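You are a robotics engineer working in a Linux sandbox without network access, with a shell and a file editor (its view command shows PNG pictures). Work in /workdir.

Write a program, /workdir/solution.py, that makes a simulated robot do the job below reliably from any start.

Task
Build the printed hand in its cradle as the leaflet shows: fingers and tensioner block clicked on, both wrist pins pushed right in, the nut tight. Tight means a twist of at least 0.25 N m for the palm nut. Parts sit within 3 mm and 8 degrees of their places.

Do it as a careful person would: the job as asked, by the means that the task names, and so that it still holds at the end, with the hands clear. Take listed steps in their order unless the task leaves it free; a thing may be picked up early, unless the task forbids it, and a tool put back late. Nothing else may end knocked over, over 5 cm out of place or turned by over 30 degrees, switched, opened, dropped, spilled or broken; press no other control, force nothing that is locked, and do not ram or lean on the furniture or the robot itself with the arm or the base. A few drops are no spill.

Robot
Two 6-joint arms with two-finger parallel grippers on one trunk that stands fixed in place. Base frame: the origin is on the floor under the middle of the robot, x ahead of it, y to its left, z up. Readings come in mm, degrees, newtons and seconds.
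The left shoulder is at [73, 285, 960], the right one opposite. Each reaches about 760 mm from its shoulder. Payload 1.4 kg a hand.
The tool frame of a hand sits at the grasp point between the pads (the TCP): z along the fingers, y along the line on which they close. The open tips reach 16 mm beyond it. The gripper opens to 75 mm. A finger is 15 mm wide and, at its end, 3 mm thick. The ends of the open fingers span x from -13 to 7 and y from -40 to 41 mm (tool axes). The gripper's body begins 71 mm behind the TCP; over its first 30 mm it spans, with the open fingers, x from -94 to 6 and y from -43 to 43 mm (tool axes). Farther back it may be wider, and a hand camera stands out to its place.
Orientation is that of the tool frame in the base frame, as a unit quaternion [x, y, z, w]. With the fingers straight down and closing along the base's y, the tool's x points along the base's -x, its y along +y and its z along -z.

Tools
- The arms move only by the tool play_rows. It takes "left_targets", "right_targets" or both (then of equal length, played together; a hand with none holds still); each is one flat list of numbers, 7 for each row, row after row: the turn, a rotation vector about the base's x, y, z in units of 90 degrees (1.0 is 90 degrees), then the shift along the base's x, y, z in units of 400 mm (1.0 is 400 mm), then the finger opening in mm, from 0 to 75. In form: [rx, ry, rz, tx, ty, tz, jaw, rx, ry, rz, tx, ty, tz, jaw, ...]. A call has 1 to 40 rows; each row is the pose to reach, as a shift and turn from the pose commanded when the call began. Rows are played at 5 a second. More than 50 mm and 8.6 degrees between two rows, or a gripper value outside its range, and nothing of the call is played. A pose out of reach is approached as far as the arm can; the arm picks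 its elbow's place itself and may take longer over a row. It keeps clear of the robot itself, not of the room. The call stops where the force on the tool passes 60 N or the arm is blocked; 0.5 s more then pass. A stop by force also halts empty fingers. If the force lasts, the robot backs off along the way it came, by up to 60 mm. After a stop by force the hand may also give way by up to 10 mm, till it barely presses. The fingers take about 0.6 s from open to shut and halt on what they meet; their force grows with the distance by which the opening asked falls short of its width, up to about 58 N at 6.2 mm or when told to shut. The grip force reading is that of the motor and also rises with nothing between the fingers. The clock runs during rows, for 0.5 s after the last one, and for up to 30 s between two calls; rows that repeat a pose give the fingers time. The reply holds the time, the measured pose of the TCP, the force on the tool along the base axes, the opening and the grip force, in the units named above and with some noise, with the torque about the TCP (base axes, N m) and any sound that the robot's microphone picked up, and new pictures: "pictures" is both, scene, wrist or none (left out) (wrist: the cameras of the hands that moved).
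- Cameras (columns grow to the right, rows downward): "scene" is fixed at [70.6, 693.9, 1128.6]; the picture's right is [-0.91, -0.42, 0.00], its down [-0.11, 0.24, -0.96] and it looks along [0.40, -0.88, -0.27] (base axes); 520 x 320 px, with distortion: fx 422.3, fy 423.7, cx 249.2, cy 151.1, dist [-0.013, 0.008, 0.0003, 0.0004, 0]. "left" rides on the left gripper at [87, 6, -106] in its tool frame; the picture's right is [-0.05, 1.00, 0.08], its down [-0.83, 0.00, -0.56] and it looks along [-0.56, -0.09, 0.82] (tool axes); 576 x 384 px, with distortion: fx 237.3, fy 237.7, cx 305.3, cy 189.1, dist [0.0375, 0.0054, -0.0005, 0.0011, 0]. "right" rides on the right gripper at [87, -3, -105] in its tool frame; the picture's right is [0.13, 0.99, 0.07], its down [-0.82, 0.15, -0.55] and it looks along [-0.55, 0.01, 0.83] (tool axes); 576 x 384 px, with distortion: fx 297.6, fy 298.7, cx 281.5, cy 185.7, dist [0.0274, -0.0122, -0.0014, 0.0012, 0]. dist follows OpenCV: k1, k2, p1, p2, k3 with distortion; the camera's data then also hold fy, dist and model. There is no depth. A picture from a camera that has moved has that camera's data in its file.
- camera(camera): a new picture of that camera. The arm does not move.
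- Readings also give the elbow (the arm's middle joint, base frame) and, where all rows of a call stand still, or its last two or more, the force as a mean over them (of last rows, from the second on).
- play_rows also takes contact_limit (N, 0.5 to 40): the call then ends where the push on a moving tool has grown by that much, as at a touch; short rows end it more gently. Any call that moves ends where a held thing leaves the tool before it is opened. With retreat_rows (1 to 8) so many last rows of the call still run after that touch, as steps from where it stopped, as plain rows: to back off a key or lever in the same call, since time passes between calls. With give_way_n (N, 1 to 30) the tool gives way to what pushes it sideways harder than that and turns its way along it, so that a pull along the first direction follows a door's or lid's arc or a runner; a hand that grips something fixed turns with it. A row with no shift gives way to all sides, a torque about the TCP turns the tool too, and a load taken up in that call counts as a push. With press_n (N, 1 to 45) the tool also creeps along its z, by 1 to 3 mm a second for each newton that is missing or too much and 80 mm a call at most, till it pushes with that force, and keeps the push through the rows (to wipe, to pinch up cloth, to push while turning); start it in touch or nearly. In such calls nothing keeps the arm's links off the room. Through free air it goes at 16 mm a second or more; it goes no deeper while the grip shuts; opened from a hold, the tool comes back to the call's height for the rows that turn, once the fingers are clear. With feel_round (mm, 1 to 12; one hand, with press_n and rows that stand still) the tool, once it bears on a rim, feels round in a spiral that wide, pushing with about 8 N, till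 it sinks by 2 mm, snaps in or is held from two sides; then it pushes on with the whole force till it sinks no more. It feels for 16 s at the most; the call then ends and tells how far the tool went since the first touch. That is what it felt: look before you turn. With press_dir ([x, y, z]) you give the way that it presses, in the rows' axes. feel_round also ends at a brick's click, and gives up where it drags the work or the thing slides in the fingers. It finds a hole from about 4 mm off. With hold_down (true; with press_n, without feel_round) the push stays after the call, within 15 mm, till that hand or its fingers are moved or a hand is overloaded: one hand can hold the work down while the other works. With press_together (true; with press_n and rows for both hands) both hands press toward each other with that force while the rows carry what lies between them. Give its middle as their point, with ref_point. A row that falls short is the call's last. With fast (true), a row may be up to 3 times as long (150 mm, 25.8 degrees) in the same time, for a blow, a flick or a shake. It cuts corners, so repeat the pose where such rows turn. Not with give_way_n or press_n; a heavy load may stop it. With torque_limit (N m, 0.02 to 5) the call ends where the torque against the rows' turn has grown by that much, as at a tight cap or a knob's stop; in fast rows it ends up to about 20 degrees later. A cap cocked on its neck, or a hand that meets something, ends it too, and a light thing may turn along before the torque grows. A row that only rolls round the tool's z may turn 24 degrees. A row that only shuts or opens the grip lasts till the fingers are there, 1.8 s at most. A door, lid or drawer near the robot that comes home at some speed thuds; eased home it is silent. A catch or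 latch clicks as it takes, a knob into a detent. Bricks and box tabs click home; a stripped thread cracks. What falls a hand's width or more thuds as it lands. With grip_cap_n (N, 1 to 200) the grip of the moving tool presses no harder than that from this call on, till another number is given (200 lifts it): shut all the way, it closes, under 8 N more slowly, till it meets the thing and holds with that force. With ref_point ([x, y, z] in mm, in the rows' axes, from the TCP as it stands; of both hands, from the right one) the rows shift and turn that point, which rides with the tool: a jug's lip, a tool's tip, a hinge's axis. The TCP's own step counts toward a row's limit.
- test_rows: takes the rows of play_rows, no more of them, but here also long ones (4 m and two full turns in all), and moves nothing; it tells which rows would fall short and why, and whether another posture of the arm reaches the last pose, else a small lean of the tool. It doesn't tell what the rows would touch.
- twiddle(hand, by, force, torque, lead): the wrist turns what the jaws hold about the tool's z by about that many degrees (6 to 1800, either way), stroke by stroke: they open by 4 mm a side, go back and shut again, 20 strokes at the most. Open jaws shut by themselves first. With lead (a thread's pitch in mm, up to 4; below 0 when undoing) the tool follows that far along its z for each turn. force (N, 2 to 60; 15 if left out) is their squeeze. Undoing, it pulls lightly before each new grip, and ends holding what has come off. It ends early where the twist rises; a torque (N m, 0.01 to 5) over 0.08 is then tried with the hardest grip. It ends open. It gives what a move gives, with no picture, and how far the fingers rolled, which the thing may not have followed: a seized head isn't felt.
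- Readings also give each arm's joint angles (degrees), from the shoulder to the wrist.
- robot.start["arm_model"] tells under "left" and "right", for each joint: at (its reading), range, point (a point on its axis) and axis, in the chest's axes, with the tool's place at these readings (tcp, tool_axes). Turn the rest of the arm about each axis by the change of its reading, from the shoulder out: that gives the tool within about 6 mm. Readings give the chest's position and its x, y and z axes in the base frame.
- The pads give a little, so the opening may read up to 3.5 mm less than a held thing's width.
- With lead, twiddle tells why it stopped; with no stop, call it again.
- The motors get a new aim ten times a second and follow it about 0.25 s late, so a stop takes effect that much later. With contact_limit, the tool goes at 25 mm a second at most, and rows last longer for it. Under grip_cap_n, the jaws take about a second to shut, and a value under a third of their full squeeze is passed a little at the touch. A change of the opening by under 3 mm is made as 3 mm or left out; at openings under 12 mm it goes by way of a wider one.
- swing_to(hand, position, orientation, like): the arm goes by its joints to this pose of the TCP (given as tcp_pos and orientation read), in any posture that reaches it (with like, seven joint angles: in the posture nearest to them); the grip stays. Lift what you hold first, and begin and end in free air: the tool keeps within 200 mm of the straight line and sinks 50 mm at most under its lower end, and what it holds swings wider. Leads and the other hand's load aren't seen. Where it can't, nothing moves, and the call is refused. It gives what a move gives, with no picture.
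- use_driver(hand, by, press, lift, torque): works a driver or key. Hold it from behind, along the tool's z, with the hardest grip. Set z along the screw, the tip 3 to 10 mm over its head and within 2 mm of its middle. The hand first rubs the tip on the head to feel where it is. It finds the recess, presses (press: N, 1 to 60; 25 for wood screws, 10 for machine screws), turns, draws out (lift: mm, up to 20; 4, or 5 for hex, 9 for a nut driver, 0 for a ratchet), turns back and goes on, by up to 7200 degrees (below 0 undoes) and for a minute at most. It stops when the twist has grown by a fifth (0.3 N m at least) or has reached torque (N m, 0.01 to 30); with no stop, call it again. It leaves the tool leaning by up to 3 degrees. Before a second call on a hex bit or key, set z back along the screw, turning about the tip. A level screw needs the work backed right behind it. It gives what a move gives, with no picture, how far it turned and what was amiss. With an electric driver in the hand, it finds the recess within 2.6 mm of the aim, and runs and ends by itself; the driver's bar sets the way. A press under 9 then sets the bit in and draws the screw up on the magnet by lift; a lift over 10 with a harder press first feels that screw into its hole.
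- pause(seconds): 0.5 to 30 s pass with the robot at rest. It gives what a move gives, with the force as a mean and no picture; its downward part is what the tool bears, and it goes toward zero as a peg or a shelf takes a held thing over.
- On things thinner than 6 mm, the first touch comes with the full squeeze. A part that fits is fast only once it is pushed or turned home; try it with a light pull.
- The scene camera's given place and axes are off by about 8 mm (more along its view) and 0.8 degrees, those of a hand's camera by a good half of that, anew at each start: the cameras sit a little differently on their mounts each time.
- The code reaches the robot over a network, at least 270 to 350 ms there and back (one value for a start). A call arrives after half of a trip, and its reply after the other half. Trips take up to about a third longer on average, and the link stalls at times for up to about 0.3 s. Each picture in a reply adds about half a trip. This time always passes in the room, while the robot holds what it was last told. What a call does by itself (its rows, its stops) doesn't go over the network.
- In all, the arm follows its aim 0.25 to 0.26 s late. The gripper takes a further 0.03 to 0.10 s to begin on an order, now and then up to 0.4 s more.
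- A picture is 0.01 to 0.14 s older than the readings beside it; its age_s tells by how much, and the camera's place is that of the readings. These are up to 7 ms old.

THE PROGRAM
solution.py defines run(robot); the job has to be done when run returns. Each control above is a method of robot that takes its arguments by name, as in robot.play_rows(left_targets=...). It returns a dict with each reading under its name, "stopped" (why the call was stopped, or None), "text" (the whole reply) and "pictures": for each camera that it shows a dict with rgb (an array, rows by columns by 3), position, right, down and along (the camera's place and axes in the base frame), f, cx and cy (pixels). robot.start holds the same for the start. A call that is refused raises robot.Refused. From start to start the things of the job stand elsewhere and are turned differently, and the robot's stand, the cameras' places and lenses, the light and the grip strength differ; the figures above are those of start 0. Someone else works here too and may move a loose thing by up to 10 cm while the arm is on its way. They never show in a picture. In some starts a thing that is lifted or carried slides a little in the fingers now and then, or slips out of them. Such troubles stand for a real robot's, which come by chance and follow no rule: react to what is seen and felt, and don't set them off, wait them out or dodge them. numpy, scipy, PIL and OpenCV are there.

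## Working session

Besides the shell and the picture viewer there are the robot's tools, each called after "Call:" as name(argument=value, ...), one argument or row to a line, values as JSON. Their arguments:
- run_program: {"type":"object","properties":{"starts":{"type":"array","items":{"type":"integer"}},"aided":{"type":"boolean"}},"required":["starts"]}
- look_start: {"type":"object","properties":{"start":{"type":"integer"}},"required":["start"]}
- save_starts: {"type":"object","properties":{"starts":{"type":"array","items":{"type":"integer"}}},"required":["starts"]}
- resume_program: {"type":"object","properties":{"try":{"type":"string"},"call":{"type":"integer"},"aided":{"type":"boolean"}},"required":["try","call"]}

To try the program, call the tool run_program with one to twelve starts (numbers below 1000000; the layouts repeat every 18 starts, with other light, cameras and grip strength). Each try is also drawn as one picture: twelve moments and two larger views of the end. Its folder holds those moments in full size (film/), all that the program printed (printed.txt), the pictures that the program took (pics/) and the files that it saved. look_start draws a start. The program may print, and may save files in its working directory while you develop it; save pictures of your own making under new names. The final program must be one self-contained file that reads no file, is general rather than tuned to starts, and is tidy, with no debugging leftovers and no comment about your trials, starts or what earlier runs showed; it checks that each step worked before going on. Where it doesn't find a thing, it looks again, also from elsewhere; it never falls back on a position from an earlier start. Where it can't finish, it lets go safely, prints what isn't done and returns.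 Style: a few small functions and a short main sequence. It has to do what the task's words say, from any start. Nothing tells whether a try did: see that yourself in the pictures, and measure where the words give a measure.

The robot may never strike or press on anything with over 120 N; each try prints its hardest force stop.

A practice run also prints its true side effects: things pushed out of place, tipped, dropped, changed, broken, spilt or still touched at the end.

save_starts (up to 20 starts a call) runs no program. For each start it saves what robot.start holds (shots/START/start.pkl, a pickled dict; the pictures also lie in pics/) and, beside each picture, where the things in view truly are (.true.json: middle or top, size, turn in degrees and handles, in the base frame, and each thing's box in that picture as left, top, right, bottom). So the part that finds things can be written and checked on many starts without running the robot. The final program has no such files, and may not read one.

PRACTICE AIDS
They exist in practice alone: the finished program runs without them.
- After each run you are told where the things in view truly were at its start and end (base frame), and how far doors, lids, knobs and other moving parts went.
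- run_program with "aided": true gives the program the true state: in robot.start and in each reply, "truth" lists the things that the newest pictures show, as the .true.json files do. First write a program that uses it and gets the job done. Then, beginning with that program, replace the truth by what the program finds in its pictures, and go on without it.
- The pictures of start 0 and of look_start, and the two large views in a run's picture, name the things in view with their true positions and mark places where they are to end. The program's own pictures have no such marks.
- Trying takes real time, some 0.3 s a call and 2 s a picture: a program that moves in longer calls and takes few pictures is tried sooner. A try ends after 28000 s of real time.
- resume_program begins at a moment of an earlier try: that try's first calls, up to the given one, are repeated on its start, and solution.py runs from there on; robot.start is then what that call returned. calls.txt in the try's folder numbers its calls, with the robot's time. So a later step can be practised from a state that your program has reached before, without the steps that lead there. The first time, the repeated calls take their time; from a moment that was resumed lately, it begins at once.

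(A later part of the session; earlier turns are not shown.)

```bash
cd /workdir && cp -r src /tmp/src_021 2>/dev/null; wc src/*.py && cat src/40_arm.py
```

```text
  194   938  8019 src/10_geometry.py
  112   757  5382 src/20_shapes.py
  106   839  6757 src/30_picture.py
  228  1417 11507 src/40_arm.py
  318  1883 16987 src/50_world.py
  251  1979 14532 src/60_plan.py
  361  1898 17227 src/70_task.py
 1570  9711 80411 total
# ---------------------------------------------------------------- arms

SET_OFF, UPPER_ARM, FOREARM, WRIST, TOOL = 20.0, 264.0, 252.2, 74.0, np.array([44, 0, 166.3])
LIMITS = np.array([[-140, -85, 13, -86.5, -85, -116], [140, 115, 158, 86.5, 85, 116]])
STIFFNESS = np.array([80, 80, 80, 10, 10, 10]) * np.pi / 180  # N m a degree
FRICTION = np.array([0.28, 0.85, 0.45, 0.35, 0.35, 0.35])  # how far a moving joint trails its aim
TAKE_UP = np.array([0.3, 0.12, 0.15, 0.2, 0.3, 0.3])  # the turn over which its friction changes sides
OUT_OF_REACH = 'a pose was out of reach'


def forward(q):
    """The tool's pose, seen from the arm's foot, at joint angles q."""
    lean = np.cumsum(q[1:4])
    wrist = np.array([UPPER_ARM, FOREARM, WRIST]) @ np.exp(1j * np.radians(lean))
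    return (at(yaw=q[0]) @ pose((0, lean[2], 0), (SET_OFF + wrist.imag, 0, wrist.real))
            @ pose((q[4], 0, 0)) @ at(yaw=q[5]) @ at(*TOOL))


def inverse(T):
    """Joint angles for one or many tool poses. Out of reach, the elbow is past its limit."""
    x, y, z = np.moveaxis(T[..., :3, 3] - T[..., :3, :3] @ TOOL, -1, 0)
    bearing = np.arctan2(y, x)
    axes = (T[..., 0, :3] + 1j * T[..., 1, :3]) * np.exp(-1j * bearing)[..., None]
    lean = np.arctan2(axes[..., 2].real, T[..., 2, 2])
    reach = z + 1j * (np.hypot(x, y) - SET_OFF) - WRIST * np.exp(1j * lean)
    elbow = np.arccos(np.clip((abs(reach) ** 2 - UPPER_ARM ** 2 - FOREARM ** 2) / (2 * UPPER_ARM * FOREARM), -1, 0.975))
    shoulder = np.angle(reach / (UPPER_ARM + FOREARM * np.exp(1j * elbow)))
    return np.degrees(np.stack([bearing, shoulder, elbow, (lean - shoulder - elbow + np.pi) % (2 * np.pi) - np.pi,
                                -np.arcsin(axes[..., 2].imag), np.arctan2(axes[..., 0].imag, axes[..., 1].imag)], -1))


def lead(q, force, point, torque=0):
    """How far past q the joints have to aim for a force at a point and a torque about z, all in the tool's frame."""
    steps = np.array([twist(inv(forward(q) @ at(*point)) @ forward(q + step) @ at(*point)) for step in np.degrees(np.eye(6) / 1000)])
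    return (steps[:, 3:] @ force + 1000 * np.radians(steps[:, 2]) * torque) / STIFFNESS


def strain(q):
    """A cost that grows as the joints near their limits, and is endless beyond them."""
    room = np.minimum(q - LIMITS[0], LIMITS[1] - q) / (1, 1, 2.5, 1, 1, 1)
    return np.where(room.min(-1) < 2, np.inf, 12 * (ramp(room, 14, 2) ** 2).sum(-1))


def sag(q):
    """How far the joints give under the arm's own weight."""
    upper, fore, hand = np.moveaxis(np.sin(np.radians(np.cumsum(q[..., 1:4], axis=-1))), -1, 0)
    return np.multiply.outer(0.3 * upper + 0.17 * fore, np.eye(6)[1]) + np.multiply.outer(0.45 * hand, np.eye(6)[3])


def camera_pose(data):
    T = at(*data['position'])
    T[:3, :3] = Rotation.from_matrix(np.transpose([data['right'], data['down'], data['along']])).as_matrix()
    return T


class Trouble(Exception):
    """A step did not work."""


class Arm:
    """One arm. Its poses are true ones: the readings, corrected by what the camera has seen."""

    def __init__(self, robot, side, estimate):
        self.robot, self.side, self.estimate = robot, side, estimate
        self.foot = Frame(estimate, None, at(60, 300 if side == 'left' else -300, 960), (0.3, 0.5, 0.1, 12, 12, 4))
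        self.offsets = estimate.unknowns(0.8, 0.8, 0.8, 3, 3, 3)
        self.q, self.drag, self.bias = np.zeros((3, 6))
        self.sounds, self.astray = '', False
        self.note(robot.start)
        self.aim, self.jaw, self.view = self.q, 75, None
        bracket = inv(self.foot.base @ forward(self.q)) @ camera_pose(robot.start['pictures'][side])
        self.bracket = Frame(estimate, None, bracket, (0.4, 0.4, 0.4, 8, 8, 15))
        home = np.array([0, 20, 75, 85, 0, 0])
        estimate.learn(self.unknowns(), lambda: np.r_[(self.real(home) - self.foot.base @ forward(home))[:3, 3] / 3, 0, 0, 0])

    def note(self, reply):
        T = at(*reply[self.side + '_tcp_pos'])
        T[:3, :3] = Rotation.from_quat(reply[self.side + '_orientation']).as_matrix()
        q = inverse(inv(self.foot.base) @ T)
        self.q, self.drag, self.opening = q, self.drags([q])[0], reply[self.side + '_opening']
        self.force, self.torque = np.array([reply[self.side + '_ft_force'], reply[self.side + '_wrist_torque']])
        self.posture = list(map(float, reply[self.side + '_joint angles']))
        self.sounds += reply.get('heard', '')
        return reply

    def drags(self, path):
        """How far friction holds each joint back along a path from here."""
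        drags = [self.drag]
        for turn in np.diff([self.q, *path], axis=0):
            drags.append(drags[-1] + (np.sign(turn) * FRICTION - drags[-1]) * (1 - np.exp(-abs(turn) / TAKE_UP)))
        return np.array(drags[1:])

    def unknowns(self):
        return np.r_[self.foot.own, self.offsets]

    def real(self, q):
        return self.foot.pose() @ forward(q + self.estimate.x[self.offsets] + sag(q))

    def find_camera(self, data):
        """Learns from the fingers in a picture how the camera sits on its bracket."""
        picture, jaws = Picture(data), Shape(jaw_solids(self.side, self.opening))
        seen = inv(self.bracket.base)
        poses = shifted(seen, around(12, 1), around(12, 1), around(26, 2))
        index = jaws.edges(self.bracket.base[:3, 3], 400)
        seen = poses[picture.agreement(jaws, poses, index, 2).argmax()]
        for _ in range(2):
            seen, _ = picture.fit(jaws, seen, jaws.edges(inv(seen)[:3, 3]), (0.4, 0.4, 0.4, 5, 5, 5))
        self.estimate.learn(self.bracket.own, lambda: twist(self.bracket.pose() @ seen) / 0.2)
        self.estimate.solve()

    def photograph(self):
        self.view = View(self, self.robot.camera(camera=self.side)['pictures'][self.side], self.opening)
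        return self.view

    def correction(self):
        return self.view.tool.local() if self.view else np.eye(4)

    def tool(self):
        return self.real(self.q) @ self.correction()

    def joints(self, T):
        q = inverse(inv(self.foot.pose()) @ T @ inv(self.correction()))
        return q - sag(q) - self.estimate.x[self.offsets]

    def strain(self, T):
        """The cost of a pose, which has to be within reach both as it is read and as it truly is."""
        q = self.joints(T)
        q[..., 2] = np.minimum(q[..., 2], inverse(inv(self.foot.base) @ T)[..., 2])
        return strain(q)

    def play(self, aims, **options):
        """Sends the arm through the given joint angles. Returns why it did not get to the last, if so."""
        start, poses = forward(self.aim), []
        for a, b in itertools.pairwise([self.aim, *aims]):
            step = twist(inv(forward(a)) @ forward(b))
            poses += map(forward, np.linspace(a, b, int(max(norm(step[:3]) / 8.3, norm(step[3:]) / 45)) + 2)[1:])
        rows = [[*twist(T @ inv(start))[:3] / 90, *(T - start)[:3, 3] / 400, self.jaw] for T in poses]
        reply = self.note(self.robot.play_rows(**{self.side + '_targets': np.ravel(rows).tolist()}, **options))
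        mishap = reply['stopped'] or any(key.startswith(self.side + ' hand') for key in reply) and OUT_OF_REACH
        self.aim = aims[-1]
        if mishap:
            self.steady()
        return mishap

    def steady(self):
        """Makes the pose that the arm has got to the commanded one, which a call that ends early leaves open."""
        T, self.aim, self.astray = self.foot.base @ forward(self.q), self.q, True
        with contextlib.suppress(self.robot.Refused):
            self.note(self.robot.swing_to(hand=self.side, position=T[:3, 3].tolist(), like=self.posture,
                                          orientation=Rotation.from_matrix(T[:3, :3]).as_quat().tolist()))
            self.astray = False

    def follow(self, waypoints, pace=32):
        """Moves through free air by way of the given joint angles. Tells whether all were within reach."""
        path = []
        for a, b in itertools.pairwise([self.q, *np.clip(waypoints, *LIMITS)]):
            steps = [twist(inv(A) @ B) for A, B in itertools.pairwise(map(forward, np.linspace(a, b, 6)))]
            count = 5 * max(max(norm(step[:3]) / 7, norm(step[3:]) / pace) for step in steps)
            path += list(np.linspace(a, b, int(count) + 2)[1:])
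        for batch in np.array_split(path + self.drags(path) + self.bias, len(path) // 20 + 1):
            mishap = self.play(batch)
            if mishap is OUT_OF_REACH:
                return False
            if mishap:
                raise Trouble(mishap)
        surprise = self.aim - self.q - self.drag - self.bias
        self.bias = np.clip(self.bias + np.where(abs(surprise) > 1, 1, 0.6) * surprise, -2, 2)
        return True

    def glide(self, T):
        start = self.tool()
        step = twist(inv(start) @ T)
        shares = np.linspace(0, 1, int(norm(step[3:]) / 12) + 2)[1:]
        return self.follow([self.joints(start @ untwist(step * share)) for share in shares])

    def rise(self, height):
        self.glide(at(z=height) @ self.tool())
        if self.astray:
            self.steady()

    def settle(self, T, within):
        """Moves to a pose till the tool is within the given distance, or distances along x, y and z."""
        for leeway in (1, 1, 1, 1, 1, 1, 1.3, 1.6, 2, 3):
            if norm((self.tool() - T)[:3, 3] / within) < leeway and near(self.tool(), T, 7, leeway) or not self.glide(T):
                break
        if not near(self.tool(), T, 7, 3):
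            raise Trouble('the hand was held up')

    def press(self, T, force=(0, 0, 0), point=(0, 0, 0), torque=0, rows=4):
        """Moves to a pose where the tool may touch something, and pushes at a point of the tool's frame."""
        q = self.joints(T)
        aim = q + self.drags([q])[0] + self.bias + lead(q, force @ T[:3, :3], point, torque)
        rows = max(rows, min(int(abs(aim - self.aim).max() / 1.5), 16))
        return self.play(np.linspace(self.aim, aim, rows + 1)[1:])

    def snap_in(self, T, points):
        """Presses down at the given points in turn, harder and harder, till something is heard to snap."""
        for force, point in itertools.product((12, 22, 32, 42, 52, 60, 67), points):
            if 'snap' in self.sounds or self.press(T, -force * Z, moved(inv(T), point)) or norm(self.force) > 55:
                break
        self.press(T)

    def turn(self, poses, torque):
        """Moves through the given poses with a light push along the fingers and a torque about them."""
        path = self.joints(poses)
        return self.play(path + self.drags(path) + self.bias + [lead(q, 5 * Z, (0, 0, 0), torque) for q in path])

    def aloft(self, T):
        """A pose over T from which the arm can swing round, clear of the table's things and of the trunk."""
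        spot = (T - self.foot.base)[:2, 3]
        spot = self.foot.base[:2, 3] + unit(spot) * np.clip(norm(spot), 280, 430)
        return at(*spot - T[:2, 3], max(0, 900 - T[2, 3])) @ T

    def travel(self, T):
        start = self.tool()
        waypoints = [T] if near(start, T, 70, 25) else [self.aloft(start), self.aloft(T), T]
        self.follow(self.joints(np.array(waypoints)))

    def park(self):
        rest = self.real(np.array([70 if self.side == 'left' else -70, 16, 80, 82, 0, 0]))
        if not near(self.tool(), rest, 30, 10):
            self.travel(rest)

    def grip(self, jaw, force=200):
        self.jaw = min(jaw, 75)
        self.play([self.aim] * 3, grip_cap_n=force)
```

```bash
cd /workdir && cat src/70_task.py
```

```text
# ---------------------------------------------------------------- the job

# Where the fingers go for pictures of the table: bearing, distance and height from an arm's foot, roll and lean.
FIRST_LOOK = [(bearing, 390, -25, -90, 0) for bearing in (70, 45, 20, -5, -30)] + [
    (-45, 360, 0, 0, 15), (-20, 280, 0, 0, 0), (10, 380, 0, 0, 20), (60, 300, 0, 0, 2)]
SECOND_LOOK = [(60, 440, -60, 0, 15), (40, 560, -60, 0, 30), (10, 500, -60, -45, 15), (-10, 500, -60, 0, 30),
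               (-30, 380, -60, -45, 15), (0, 260, -60, -45, 0), (30, 380, -60, 90, 0), (60, 500, -60, 90, 15)]
NUDGES = [(-0.5, 0, 0), (-0.5, 0, 0), (-1.2, 1.4, -0.8), (-1.2, -1.4, -0.8), (1, -1.4, 0.8), (1, 1.4, 0.8)]
SNUG, TIGHT = 0.33, 0.45  # N m as read, with the joints' friction; the nut has to withstand the one thrice or the other once


class Builder:
    def __init__(self, robot):
        self.cradle = Thing('cradle', 'grey', cradle_solids(), 2.5)
        self.parts = kit(self.cradle)
        self.pending, self.grasp = list(self.parts), None
        self.world = World([self.cradle, *self.parts])
        self.arms = [Arm(robot, side, self.world.estimate) for side in ('left', 'right')]
        for self.arm in self.arms:
            self.arm.find_camera(robot.start['pictures'][self.arm.side])

    def use(self, arm):
        """Hands the work to an arm; the other one makes way."""
        if arm is not self.arm:
            self.arm.park()
            self.arm = arm
            arm.steady()

    # Looking

    def survey(self, arm, stations):
        """Pictures of an arm's side of the table."""
        self.use(arm)
        views, sign, arm.jaw = [], np.sign(arm.foot.base[1, 3]), 75
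        for bearing, distance, height, roll, lean in stations:
            T = at(yaw=sign * bearing) @ pose((0, 180 - lean, 0), (distance, 0, height)) @ at(yaw=-sign * roll)
            arm.travel(arm.real(inverse(T)))
            views.append(arm.photograph())
        return views

    def take_stock(self):
        """Finds the cradle, the leaflet behind it, and the parts."""
        world = self.world
        views = [view for arm in self.arms for view in self.survey(arm, FIRST_LOOK)]
        world.calibrate(views, [part for part in self.parts if part.colour in FINGERS or part.name == 'cuff'])
        if not world.find_fixture(self.cradle, views, at(440, -50, world.level), (150, 450, 36)):
            raise Trouble('the cradle was not found')
        leaflet = Thing('leaflet', 'white', [(prism([(0, 0), (155, 277), (155, 0)], -218, 218, 1) / world.scale, 'own')], 6)
        world.find_fixture(leaflet, views, at(z=world.level - self.cradle.pose()[2, 3]) @ self.cradle.pose() @ at(230),
                           (64, 120, 12), False)
        world.things.append(leaflet)
        for part in self.parts:
            part.frame = None
        if not self.find_missing(views):
            self.search([(arm, SECOND_LOOK) for arm in self.arms[::-1]])

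    def find_missing(self, views):
        """Looks for the parts whose places are not known, those of plain colours last. Tells whether all were found."""
        return all([part.frame or self.world.find(part, views, self.cradle.pose() @ at(85), (315, 660), part.likely_rests())
                    for part in sorted(self.parts, key=lambda part: (part.least_score, 'orange' in part.name, 'tip' not in part.name))])

    def search(self, rounds):
        return any(self.find_missing(self.survey(arm, stations)) for arm, stations in rounds)

    def locate(self, part, spot):
        """Looks for a part round a spot in the latest picture, and failing that all over the table."""
        if not self.world.find(part, [self.arm.view], at(*spot), (130 + part.shape.radius,) * 2, part.likely_rests()):
            arms = sorted(self.arms, key=lambda arm: norm(arm.foot.base[:3, 3] - spot))
            self.search([(arm, stations) for arm in arms for stations in (SECOND_LOOK, FIRST_LOOK)])
        if not part.frame:
            raise Trouble('it was not found')

    def look(self, skip=None):
        """Takes a picture and learns from the things in it that lie where they were."""
        world, view = self.world, self.arm.photograph()
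        for thing in [self.cradle, *self.parts]:
            if thing.frame and thing is not skip:
                sighting = world.track(view, thing, 4 + 8 * view.stretch, 0.1 if thing.shape.radius > 60 else 0.4, FIRM)
                if sighting and sighting.edges > 0.3:
                    world.accept(sighting)
        world.estimate.solve()
        return view

    def doubt_hand(self):
        """The parts that don't click have some play, so a touch may have moved them."""
        for part in self.parts:
            if part.mounted and not part.clicks:
                self.world.put(part, self.seat(part), part.base, IN_PLACE)

    def confirm(self, part):
        """Looks at a loose part from nearby. Tells whether it is seen to lie as was thought."""
        world, view = self.world, self.look(part)
        sighting = world.track(view, part, 7 + 5 * view.stretch, 0.2, FIRM)
        if not sighting or sighting.edges < 0.38 or sighting.colours < 0.1:
            return False
        world.put(part, part.pose(), world.table, ON_TABLE)
        world.accept(sighting)
        world.estimate.solve()
        return True

    def inspect_hold(self, part, anew=False):
        """Sees how the part sits in the fingers, and returns the tool's pose in the part's frame."""
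        world, view = self.world, self.look(part)
        if self.arm.opening < self.grasp.width / 2:
            raise Trouble('it is not in the hand')
        sighting = world.track(view, part, 6, 0.1, FIRM)
        if sighting and sighting.edges > 0.3:
            slipped = not near(sighting.pose, world.seen_from(view, part.pose()), 6, 6)
            if slipped or anew:
                world.put(part, part.pose(), Hand(self.arm), SLIPPED if slipped else GRIPPED, PAD)
            world.accept(sighting)
            world.estimate.solve()
        return inv(part.frame.local())

    def seat(self, part):
        """Where a part belongs, turned the way that is nearest to how it is now."""
        return min((part.base.pose() @ self.world.rescaled(place) for place in part.places),
                   key=lambda T: norm((T - part.pose())[:3, :3]))

    # Carrying

    def approach(self, part, grasp, sure):
        """Brings the open jaws round a part. Unless sure of its place, gives up if it is not seen there."""
        self.use(grasp.arm)
        arm, arm.jaw, T = grasp.arm, 75, tool_pose(grasp, part.pose())
        arm.travel(at(z=10) @ T @ at(*moved(inv(T), self.world.middle(part))[:2] - (8, 0), -55 - 0.4 * part.shape.radius))
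        if not (self.confirm(part) or sure):
            return False
        arm.grip(grasp.opening)
        arm.settle(at(z=19) @ tool_pose(grasp, part.pose()), 4)
        if not (self.confirm(part) or sure):
            return False
        arm.settle(at(z=17) @ tool_pose(grasp, part.pose()), (2, 2, 5))
        part.touched = True
        arm.settle(tool_pose(grasp, part.pose()), 1.3)
        return True

    def lift(self, part, grasp):
        arm = self.arm
        held = inv(arm.tool()) @ part.pose() @ grasp.hold
        held = pose(twist(held)[:3] * Y, moved(held, PAD) * (1, 0, 1)) @ at(*-PAD) @ inv(grasp.hold)
        arm.grip(0)
        if abs(arm.opening + 1.5 - grasp.width) > 4:
            raise Trouble('the grip missed')
        self.grasp = grasp
        self.world.put(part, Hand(arm).pose() @ held, Hand(arm), GRIPPED, PAD)
        arm.rise(50)
        self.inspect_hold(part)

    def set_down(self, part, T):
        arm = self.arm
        arm.travel(at(z=50) @ T @ inv(part.frame.local()))
        hold = self.inspect_hold(part, True)
        arm.settle(at(z=5) @ T @ hold, 2.5)
        arm.press(T @ hold)
        self.world.put(part, T, self.world.table, ON_TABLE)
        self.let_go(self.grasp.width + 12)

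    def let_go(self, opening, height=50):
        self.grasp = None
        self.arm.grip(opening)
        self.arm.rise(height)

    def fetch(self, part):
        """Gets a part into a hand that can mount it, setting it down on the way where another grasp is needed."""
        world = self.world
        if not part.frame:
            self.locate(part, world.middle(self.cradle))
        sure = part.frame.parent is part.base
        for _ in range(8):
            (grasp, relay), spot = plan(world, self.arms, part, self.cradle), world.middle(part)
            if not self.approach(part, grasp, sure):
                self.locate(part, spot)
                sure = norm(world.middle(part) - spot) < 5
                continue
            self.lift(part, grasp)
            if relay is None:
                return
            self.set_down(part, relay)
            sure = False
        raise Trouble('it could not be taken')

    def recover(self, part):
        """After a mishap: lifts the hand clear, lays down what it still holds, and looks for the part afresh."""
        arm, world = self.arm, self.world
        if not self.grasp:
            arm.grip(arm.opening + 8)
        arm.rise(np.clip(world.level + 110 - arm.tool()[2, 3], 5, 60))
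        if self.grasp and arm.opening > 2:
            self.set_down(part, plan_rest(world, arm, part, self.cradle))
        self.grasp = None
        arm.grip(75)
        if part.frame and part.frame.parent is not part.base:
            self.look(part)
            self.locate(part, world.middle(part))

    # Joining

    def lower(self, part, hold, start):
        """Brings a held part towards its place till it bears lightly on something. Returns how far off it is."""
        arm, way, seat = self.arm, part.base.pose()[:3, :3] @ unit(part.entry), self.seat(part)
        for depth in np.linspace(start, 0, int(start / 4) + 2)[1:]:
            arm.press(at(*way * depth) @ seat @ hold, rows=1)
            if (arm.tool() - seat @ hold)[:3, 3] @ way > depth + 4:
                break
        arm.press(at(*way * depth) @ seat @ hold, -4 * way, PAD)
        self.doubt_hand()
        self.inspect_hold(part)
        return (part.pose() - self.seat(part))[:3, 3]

    def insert(self, part):
        arm, arm.sounds = self.arm, ''
        way, start = part.base.pose()[:3, :3] @ unit(part.entry), norm(part.entry) * self.world.scale + 3
        for nudge in NUDGES:
            hold = at(*nudge) @ self.inspect_hold(part, True)
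            arm.settle(at(*way * (start + 2)) @ self.seat(part) @ hold, 2)
            self.doubt_hand()
            hold = at(*nudge) @ self.inspect_hold(part)
            arm.settle(at(*way * start) @ self.seat(part) @ hold, 0.7 + 1.3 * abs(way))
            off = self.lower(part, hold, start)
            if 'snap' in arm.sounds or off @ way < (4.5 if part.clicks else 3.5) and norm(np.cross(off, way)) < 2.7:
                return
            arm.press(at(*way * (start - off @ way)) @ arm.tool())
        raise Trouble('it did not go in')

    def mount(self, part):
        arm, world = self.arm, self.world
        poses = [part.base.pose() @ world.rescaled(at(*part.entry * 1.3) @ place) @ inv(part.frame.local()) for place in part.places]
        arm.travel(at(z=45) @ min(poses, key=lambda T: arm.strain(T) + abs(arm.joints(T)[5]) / 100))
        self.insert(part)
        if part.clicks and part.entry[2]:
            arm.snap_in(arm.tool(), [world.middle(part)])
        else:
            arm.press(arm.tool())
        part.mounted = True
        world.put(part, self.seat(part), part.base, IN_PLACE)
        self.let_go(self.grasp.width + 6)
        arm.grip(75)
        self.doubt_hand()
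        self.look()

    def bridge(self, part):
        """Clicks a finger part on with one fingertip while the other keeps the palm from tipping."""
        world, palm = self.world, self.parts[0]
        spot = self.seat(part) @ world.rescaled(at(part.shape.middle[0], 0, 18))
        arm, T, anchor = plan_bridge(world, self.arms, palm, spot, ON_PALM + ON_LINKS * (part.base is not palm))
        self.use(arm)
        arm.grip(norm(anchor - spot[:3, 3]) - 2.7)
        arm.travel(at(z=35) @ T)
        before, arm.sounds = self.seat(part), ''
        self.doubt_hand()
        self.look()
        change = self.seat(part) @ inv(before)
        arm.settle(at(z=8) @ change @ T, (1, 1, 3))
        arm.snap_in(change @ T, moved(change, spot[:3, 3] + np.outer((0.4, 0.15, -0.1), anchor - spot[:3, 3])))
        arm.rise(40)

    def tap(self, pin):
        """Pushes a wrist pin right in with the back of an opening finger. Tells whether it is then seen there."""
        world, place = self.world, self.world.rescaled(pin.places[0])
        stance = plan_tap(world, self.arms, pin, self.seat(pin.base) @ place)
        self.use(stance.arm)
        arm, arm.jaw = stance.arm, stance.opening
        arm.travel(at(z=45) @ self.seat(pin.base) @ place @ stance.hold)
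        self.doubt_hand()
        self.look()
        arm.settle(self.seat(pin.base) @ place @ stance.hold, 2)
        self.look()
        _, gap, depth = moved(inv(arm.tool()) @ self.seat(pin.base) @ place, world.scale * HEAD_RIM)
        arm.grip(2 * (abs(gap) - np.interp(depth, (-12.4, 14.2), (7.45, 2.7))))
        self.let_go(stance.opening, 30)
        self.doubt_hand()
        sighting = world.track(self.look(), pin, 8, 0.2, FIRM)
        return sighting and sighting.edges > 0.2 and near(sighting.pose, world.seen_from(arm.view, self.seat(pin)), 3.5, 12)

    def drive_home(self, *pins):
        """The cuff has play between the pins, so that whatever shifts it pushes one of them out again."""
        for pin in pins:
            if not any(self.tap(pin) for _ in range(2)):
                print(f'the {pin.name} is not seen to be right in')

    def wind(self, centre, width):
        """One stroke on the nut, in short steps once it resists. Returns the most torque that it withstood."""
        arm, arm.jaw, poses = self.arm, width + 12, plan_stroke(self.arm, centre)
        arm.follow([arm.joints(at(z=16) @ poses[0])])
        arm.settle(at(z=13) @ poses[0], (1.5, 1.5, 4))
        arm.settle(poses[0], 1.2)
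        arm.grip(0)
        torques, count = [0], 2
        while len(poses) and arm.opening > width - 5 and np.mean(torques[-2:]) < TIGHT:
            batch, poses = np.split(poses, [count])
            if arm.turn(batch, max(torques[-1] - 0.06, 0)) or not near(arm.tool(), batch[-1], 7, 20):
                break
            torques.append(arm.torque[2])
            count = 7 if torques[-1] < 0.14 else 2
        arm.press(arm.tool())
        self.let_go(width + 12, 16)
        return np.convolve(torques, (0.5, 0.5)).max()

    def screw(self, nut):
        """Runs the nut down its stud. Tells whether it got tight."""
        world, torques = self.world, []
        for _ in range(36):
            torques.append(self.wind(self.seat(nut) @ at(z=7), 24.8 * world.scale))
            self.doubt_hand()
            world.put(nut, self.seat(nut), nut.base, (0.3, 0.3, 30, 0.3, 0.3, 3))
            self.look()
            nut.places = [at(2.2, 0, np.clip((inv(nut.base.pose()) @ nut.pose())[2, 3] / world.scale, 30, 38))]
            if torques[-1] >= TIGHT or sum(torque > SNUG for torque in torques) > 2:
                return True
        return False

    def fasten(self, part):
        """Makes a part fast where the leaflet asks for that."""
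        if part.name == 'nut' and not self.screw(part):
            raise Trouble('it did not get tight')
        for _ in range(2):
            if part.colour in FINGERS and 'snap' not in self.arm.sounds:
                self.bridge(part)
        if part.clicks and 'snap' not in self.arm.sounds:
            part.mounted = False
            raise Trouble('it did not click')

    def add(self, part):
        """Takes a part from wherever it lies and joins it to the hand, starting afresh after a mishap."""
        for attempt in range(5):
            try:
                if attempt:
                    self.recover(part)
                if not part.mounted:
                    self.fetch(part)
                    self.mount(part)
                self.fasten(part)
                return self.pending.remove(part)
            except Trouble as trouble:
                print(f'{part.name}: {trouble}')
        raise Trouble(f'the {part.name} could not be put on')

    def withdraw(self):
        """Lays down what is still held and takes both hands away from the work."""
        with contextlib.suppress(Trouble):
            if self.grasp:
                self.recover(self.pending[0])
        for arm in self.arms:
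            with contextlib.suppress(Trouble):
                arm.park()


def run(robot):
    builder = Builder(robot)
    *hand, first_pin, second_pin, block = builder.parts
    try:
        builder.take_stock()
        for part in (*hand, first_pin, second_pin):
            builder.add(part)
        builder.drive_home(first_pin, second_pin)
        builder.add(block)
        builder.drive_home(first_pin, second_pin)
    except Trouble as trouble:
        print(f'Stopped: {trouble}. Not done:', ', '.join(part.name for part in builder.pending) or 'the last push on the pins')
    builder.withdraw()
```

```bash
cd /workdir && cat src/50_world.py
```

```text
# ---------------------------------------------------------------- what has been seen

HUES = {'purple': (265, 35), 'red': (357, 16), 'orange': (21, 14), 'yellow': (47, 16), 'green': (125, 55),
        'blue': (222, 25), 'pink': (335, 20), 'brass': (43, 18)}
ON_TABLE, IN_PLACE = (0.5, 0.5, 30, 50, 50, 0.3), (0.4, 0.4, 1.5, 1.5, 1, 0.4)
GRIPPED, SLIPPED = (2, 3, 2, 1, 0.7, 1), (3, 15, 3, 6, 1, 6)
FIRM, LOOSE = (4, 4, 5, 5, 5, 5), (6, 6, 10, 20, 20, 20)


class Estimate:
    """Robust least squares over everything seen so far."""

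    def __init__(self):
        self.x, self.spread, self.facts = np.zeros(0), np.zeros(0), []

    def unknowns(self, *spread):
        self.x, self.spread = np.r_[self.x, np.zeros(len(spread))], np.r_[self.spread, spread]
        return np.arange(len(self.x))[-len(spread):]

    def learn(self, index, misfit):
        """Notes that misfit(), six numbers that depend on the given unknowns, should vanish."""
        now, slopes = misfit(), np.zeros((6, len(index)))
        for column, i in enumerate(index):
            self.x[i] += 0.01
            slopes[:, column] = (misfit() - now) / 0.01
            self.x[i] -= 0.01
        self.facts.append((slopes.ravel(), np.tile(index, 6), [len(index)] * 6, now - slopes @ self.x[index]))

    def solve(self):
        slopes, columns, counts, base = map(np.concatenate, zip(*self.facts))
        slopes = sparse.csr_matrix((slopes, columns, np.r_[0, np.cumsum(counts)]), (len(base), len(self.x)))
        for tolerance in (1000, 100, 20, 20):
            misfit = ((base + slopes @ self.x).reshape(-1, 6) ** 2).sum(1)
            weighted = slopes.T @ sparse.diags(np.repeat(1 / (1 + misfit / tolerance), 6))
            self.x = spsolve((weighted @ slopes + sparse.diags(self.spread ** -2)).tocsc(), -weighted @ base)


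class Frame:
    """A pose that hangs on another one, with six unknown corrections about a pivot."""

    def __init__(self, estimate, parent, base, spread, pivot=None):
        self.estimate, self.parent, self.base, self.own = estimate, parent, base, estimate.unknowns(*spread)
        self.pivot = base if pivot is None else at(*pivot)
        self.beyond = inv(self.pivot) @ base

    def unknowns(self):
        return np.r_[self.parent.unknowns(), self.own] if self.parent else self.own

    def local(self):
        return self.pivot @ untwist(self.estimate.x[self.own]) @ self.beyond

    def pose(self):
        return self.parent.pose() @ self.local() if self.parent else self.local()


class Posture:
    """Where an arm's tool truly is at given joint readings."""

    def __init__(self, arm, q):
        self.unknowns, self.pose = arm.unknowns, functools.partial(arm.real, q)


class Hand:
    """An arm's tool as it stood for its latest picture: what a held thing hangs on."""

    def __init__(self, arm):
        self.arm = arm

    def unknowns(self):
        return self.arm.view.tool.unknowns()

    def pose(self):
        return self.arm.view.tool.pose()


class View(Picture):
    """A picture of a hand camera, with the gripper blanked out and its grey used to balance the colours."""

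    def __init__(self, arm, data, opening):
        super().__init__(data)
        self.arm = arm
        q = inverse(inv(arm.foot.base) @ camera_pose(data) @ inv(arm.bracket.base))
        self.stretch = ramp(q[2], 45, 20) ** 2  # the readings are least true with the elbow nearly straight
        self.tool = Frame(arm.estimate, Posture(arm, q), np.eye(4), np.repeat([0.15 + self.stretch / 3, 0.6 + 6 * self.stretch], 3))
        gripper = np.zeros(self.free.shape, np.uint8)
        for corners, _ in jaw_solids(arm.side, opening) + [(box(-94, 2, -48, 48, -110, -70), 'own')]:
            cv2.fillConvexPoly(gripper, cv2.convexHull(np.int32(self.pixels(moved(inv(arm.bracket.pose()), corners)))), 1)
        self.free &= cv2.dilate(gripper, np.ones((7, 7))) == 0
        grey = np.median(unit(self.rgb[gripper > 0] + 2.0), axis=0)
        hsv = cv2.cvtColor(cv2.GaussianBlur(np.float32(self.rgb / grey), (0, 0), 0.8), cv2.COLOR_RGB2HSV)
        self.hsv = np.float16(hsv / (1, 1, np.median(hsv[self.free, 2])))

    def camera(self):
        return self.tool.pose() @ self.arm.bracket.pose()

    def likeness(self, colour, pixels):
        """How much the given pixels look like a colour, from 0 to 1."""
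        hue, saturation, value = np.moveaxis(np.float32(self.read(self.hsv, pixels)), -1, 0)
        if colour == 'black':
            return ramp(value, 1.0, 0.4) * ramp(saturation * value, 0.3, 0.1)
        if colour == 'white':
            return ramp(value, 0.5, 1.2) * ramp(saturation, 0.35, 0.08)
        if colour == 'grey':
            return ramp(saturation, 0.35, 0.15)
        middle, width = HUES[colour]
        return np.exp(-(((hue - middle + 180) % 360 - 180) / width) ** 2) * ramp(saturation, 0.1, 0.8 if 0 < middle < 60 else 0.6)


class Thing:
    def __init__(self, name, colour, solids, spacing=1.2):
        self.name, self.colour, self.shape, self.frame = name, colour, Shape(solids, spacing), None
        self.rests = [at(z=-self.shape.corners[:, 2].min())]
        self.least_score = {'white': 0.38, 'black': 0.27, 'brass': 0.27}.get(colour, 0.19)

    def unknowns(self):
        return self.frame.unknowns()

    def pose(self):
        return self.frame.pose()


class Sighting:
    """A thing fitted into one view. Its pose is the camera's view of it, in the kit's units."""

    def __init__(self, view, thing, guess, index, spread=LOOSE):
        self.view, self.thing, shape = view, thing, thing.shape
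        self.pose, self.firmness = view.fit(shape, guess, index, spread)
        self.edges = view.agreement(shape, [self.pose], index, 0.3)[0]
        pixels = view.pixels(moved(self.pose, shape.skin))
        shown = view.shows(pixels) & ~shape.hides(inv(self.pose)[:3, 3], shape.skin)
        matches = [view.likeness(colour, pixels[shown & (shape.skin_paints == paint)])
                   for paint, colour in (('own', thing.colour), ('black', 'black'))]
        self.colours = min([match.mean() for match in matches if len(match) > 4], default=0)
        self.score = self.edges * np.sqrt(self.colours)


class World:
    def __init__(self, things):
        self.estimate, self.things = Estimate(), things
        self.table = Frame(self.estimate, None, at(400, 0, 742), (0.01, 0.01, 0.01, 0.01, 0.01, 12))
        self.size = self.estimate.unknowns(6)

    @property
    def scale(self):
        return 0.95 + self.estimate.x[self.size[0]] / 100

    @property
    def level(self):
        return self.table.pose()[2, 3]

    def rescaled(self, T, power=1):
        T = np.array(T)
        T[..., :3, 3] *= self.scale ** power
        return T

    def seen_from(self, view, T):
        return self.rescaled(inv(view.camera()) @ T, -1)

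    def middle(self, thing):
        return moved(thing.pose(), thing.shape.middle * self.scale)

    def hidden(self, view, points, skip=None, margin=-0.3):
        """Which points lie behind a thing whose place is known."""
        hidden, eye = np.zeros(len(points), bool), view.camera()[:3, 3]
        rays = unit(points - eye)
        for thing in self.things:
            if thing.frame and thing is not skip:
                close = ~hidden & (norm(np.cross(rays, self.middle(thing) - eye), axis=1) < thing.shape.radius + 5)
                if close.any():
                    inward = inv(thing.pose())
                    hidden[close] = thing.shape.hides(moved(inward, eye) / self.scale,
                                                     moved(inward, points[close]) / self.scale, margin)
        return hidden

    def open_edges(self, view, thing, seen):
        """The edge points of a thing that a view shows, and their share of those that face it."""
        index = thing.shape.edges(inv(seen)[:3, 3])
        points = moved(seen, thing.shape.points[index])
        shown = view.shows(view.pixels(points)) & (points[:, 2] > 20)
        shown[shown] = ~self.hidden(view, moved(view.camera(), points[shown] * self.scale), thing)
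        return index[shown], shown.sum() / max(len(index), 1)

    def accept(self, sighting):
        view, frame = sighting.view, sighting.thing.frame
        ray = sighting.pose[:3, :3].T @ moved(sighting.pose, sighting.thing.shape.middle)
        doubt = inv(sighting.firmness + np.eye(6) * 1e-4) + np.diag([12 / sighting.thing.shape.radius] * 3 + [0.25] * 3) ** 2
        doubt[3:, 3:] += np.outer(ray, ray) * (0.6 / sighting.thing.shape.radius) ** 2
        weight = np.linalg.cholesky(inv(doubt)).T
        index = np.unique(np.r_[view.tool.unknowns(), view.arm.bracket.own, frame.unknowns(), self.size])
        self.estimate.learn(index, lambda: weight @ twist(inv(sighting.pose) @ self.seen_from(view, frame.pose())))

    def put(self, thing, T, parent, spread, pivot=None):
        """Hangs a thing on a parent at about pose T. The spread is meant along the parent's axes."""
        local = inv(parent.pose()) @ T
        thing.frame = Frame(self.estimate, parent, local, spread, local[:3, 3] if pivot is None else pivot)

    def track(self, view, thing, doubt=3, least=0.35, spread=LOOSE):
        """The thing as a view shows it within doubt of where it is expected; None if too little of it is in sight."""
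        seen = self.seen_from(view, thing.pose())
        middle = moved(seen, thing.shape.middle)
        if middle[2] < 0.45 * norm(middle) - thing.shape.radius or norm(middle) > 400 + 3 * thing.shape.radius:
            return None
        index, share = self.open_edges(view, thing, seen)
        if share >= least:
            steps = around(doubt, max(norm(middle) / 220, doubt / 20))
            poses = shifted(seen, steps, steps)
            seen = poses[view.agreement(thing.shape, poses, index[::len(index) // 200 + 1], 1.2).argmax()]
            index, share = self.open_edges(view, thing, seen)
        return Sighting(view, thing, seen, index, spread) if share >= least else None

    def spots(self, views, thing, centre, reach):
        """Places on the table where the views show a patch of a thing's colour, the clearest first."""
        x, y = np.meshgrid(around(reach[0], 3), around(reach[1], 3))
        points = moved(centre, np.dstack([x, y, 0 * x]))
        points[..., 2] = self.level + 0.6 * np.ptp(thing.shape.corners[:, 2])
        window = np.ones((int(thing.shape.radius / 3) * 2 + 3,) * 2)
        total, weights = np.zeros(x.shape), np.full(x.shape, 0.1)
        for view in views:
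            seen = moved(inv(view.camera()), points)
            pixels, distance = view.pixels(seen), norm(seen, axis=2)
            shown = view.shows(pixels) & (seen[..., 2] > 20) & (distance < 500 + 2 * thing.shape.radius)
            like = np.ones(x.shape, np.float32)
            like[shown] = view.likeness(thing.colour, pixels[shown])
            weight = shown * (300 / distance) ** 2
            total += weight * cv2.morphologyEx(like, cv2.MORPH_TOPHAT, window)
            weights += weight
        like = np.subtract(*[cv2.GaussianBlur(total / weights, (0, 0), thing.shape.radius / k) for k in (10, 3)])
        peaks = (like == cv2.dilate(like, window)) & (like > 0.03)
        return points[peaks][np.argsort(-like[peaks])]

    def witnesses(self, views, thing, spot):
        """The views that show a spot and what lies around it, the nearest first."""
        ring = spot + prism(np.vstack([circle(0, 0, k * thing.shape.radius, 6) for k in (0.3, 0.7)]), 0, 0)
        shares = [(view.shows(view.pixels(moved(inv(view.camera()), ring))) & ~self.hidden(view, ring, thing, 1)).mean()
                  for view in views]
        ranked = [(norm(view.camera()[:3, 3] - spot) / share ** 2, view) for view, share in zip(views, shares) if share > 0.7]
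        return [view for distance, view in sorted(ranked, key=lambda pair: pair[0]) if distance < 550 + 3 * thing.shape.radius]

    def examine(self, view, thing, spot, rests):
        """The best sighting of a thing that lies near a spot."""
        shape, sightings = thing.shape, []
        steps = around(4 + shape.radius / 4, max(norm(spot - view.camera()[:3, 3]) / 160, shape.radius / 20))
        for rest in rests:
            lying, scores, guesses = self.rescaled(at(*-moved(rest, shape.middle)[:2]) @ rest), [], []
            for yaw in range(0, 360, 10):
                poses = self.seen_from(view, shifted(at(*spot[:2], self.level, yaw) @ lying, steps, steps))
                agreement = view.agreement(shape, poses, shape.edges(inv(poses[len(poses) // 2])[:3, 3], 200), 1.2)
                scores.append(agreement.max())
                guesses.append(poses[agreement.argmax()])
            peaks = scores * (scores >= np.maximum(np.roll(scores, 1), np.roll(scores, -1)))
            sightings += [Sighting(view, thing, guesses[i], shape.edges(inv(guesses[i])[:3, 3], 600))
                          for i in np.argsort(-peaks)[:3]]
        best = max(sightings, key=lambda sighting: sighting.score)
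        return min((sighting for sighting in sightings if sighting is best or sighting.score > 0.7 * best.score),
                   key=lambda sighting: view.unexplained(shape, sighting.pose, moved(best.pose, shape.middle)))

    def find(self, thing, views, centre, reach, rests):
        """Looks for a thing within reach (x, y) of a pose on the table. Tells whether it was found."""
        best, tried = (thing.least_score, None, []), 0
        for spot in self.spots(views, thing, centre, reach)[:80]:
            witnesses = self.witnesses(views, thing, spot)[:4] if tried < 8 else []
            tried += bool(witnesses)
            for view in witnesses[:2]:
                self.put(thing, self.grounded(self.examine(view, thing, spot, rests), rests), self.table, ON_TABLE)
                sightings = list(filter(None, (self.track(view, thing, 4, 0.6, FIRM) for view in witnesses)))
                score = sum(sighting.score for sighting in sightings) / (len(sightings) + 0.2)
                best = max(best, (score, thing.frame, sightings), key=lambda trial: trial[0])
        thing.score, thing.frame, sightings = best
        for sighting in sightings:
            self.accept(sighting)
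        self.estimate.solve()
        return bool(sightings)

    def grounded(self, sighting, rests):
        """The pose on the table that looks most like a sighting."""
        camera, middle = sighting.view.camera(), sighting.thing.shape.middle * self.scale
        T = camera @ self.rescaled(sighting.pose)
        rest = self.rescaled(max(rests, key=lambda rest: rest[2, :3] @ T[2, :3]))
        ray, middle = moved(T, middle) - camera[:3, 3], moved(rest, middle)
        spot = camera[:3, 3] + ray * (self.level + middle[2] - camera[2, 3]) / ray[2]
        return at(*spot, yaw_of(T @ inv(rest))) @ at(*-middle) @ rest

    def calibrate(self, views, things):
        """Learns the arms' errors, the table's height and the kit's size from parts that several views show."""
        sightings, known = [], len(self.estimate.facts)
        for thing in things:
            found = [self.examine(view, thing, spot, thing.rests[:1]) for view in views
                     for spot in self.spots([view], thing, at(450, -100), (330, 800))[:2] if self.witnesses([view], thing, spot)]
            best = max(found, key=lambda sighting: sighting.score, default=None)
            if best and best.score > 0.25:
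                self.put(thing, self.grounded(best, thing.rests[:1]), self.table, ON_TABLE)
                sightings += [sighting for sighting in found if sighting.score > 0.6 * best.score
                              and near(self.grounded(sighting, thing.rests[:1]), thing.pose(), 80, 20)]
        for _ in range(3):
            del self.estimate.facts[known:]
            for sighting in sightings:
                self.accept(sighting)
            self.estimate.solve()

    def find_fixture(self, thing, views, centre, reach, exact=True):
        """Finds a large thing by its outline, within reach (x, y, turn) of a pose on the table."""
        for step, blur in ((8, 4), (2, 1.2)):
            poses = np.vstack([shifted(centre @ at(yaw=yaw), around(reach[0], step), around(reach[1], step))
                               for yaw in around(reach[2], step / 2)])
            scores = 0
            for view in views:
                seen = self.seen_from(view, poses @ self.rescaled(thing.rests[0]))
                index = thing.shape.edges(inv(seen[len(seen) // 2])[:3, 3], 150)
                scores += view.agreement(thing.shape, seen, index, blur)
            centre, reach = poses[scores.argmax()], (12, 12, 6)
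        self.put(thing, centre @ self.rescaled(thing.rests[0]), self.table, (0.1, 0.1, 10, 30, 30, 1))
        sightings = [sighting for view in views if (sighting := self.track(view, thing, 3, 0.25)) and sighting.edges > 0.2]
        for sighting in sightings if exact else []:
            self.accept(sighting)
        self.estimate.solve()
        return len(sightings) > 1
```

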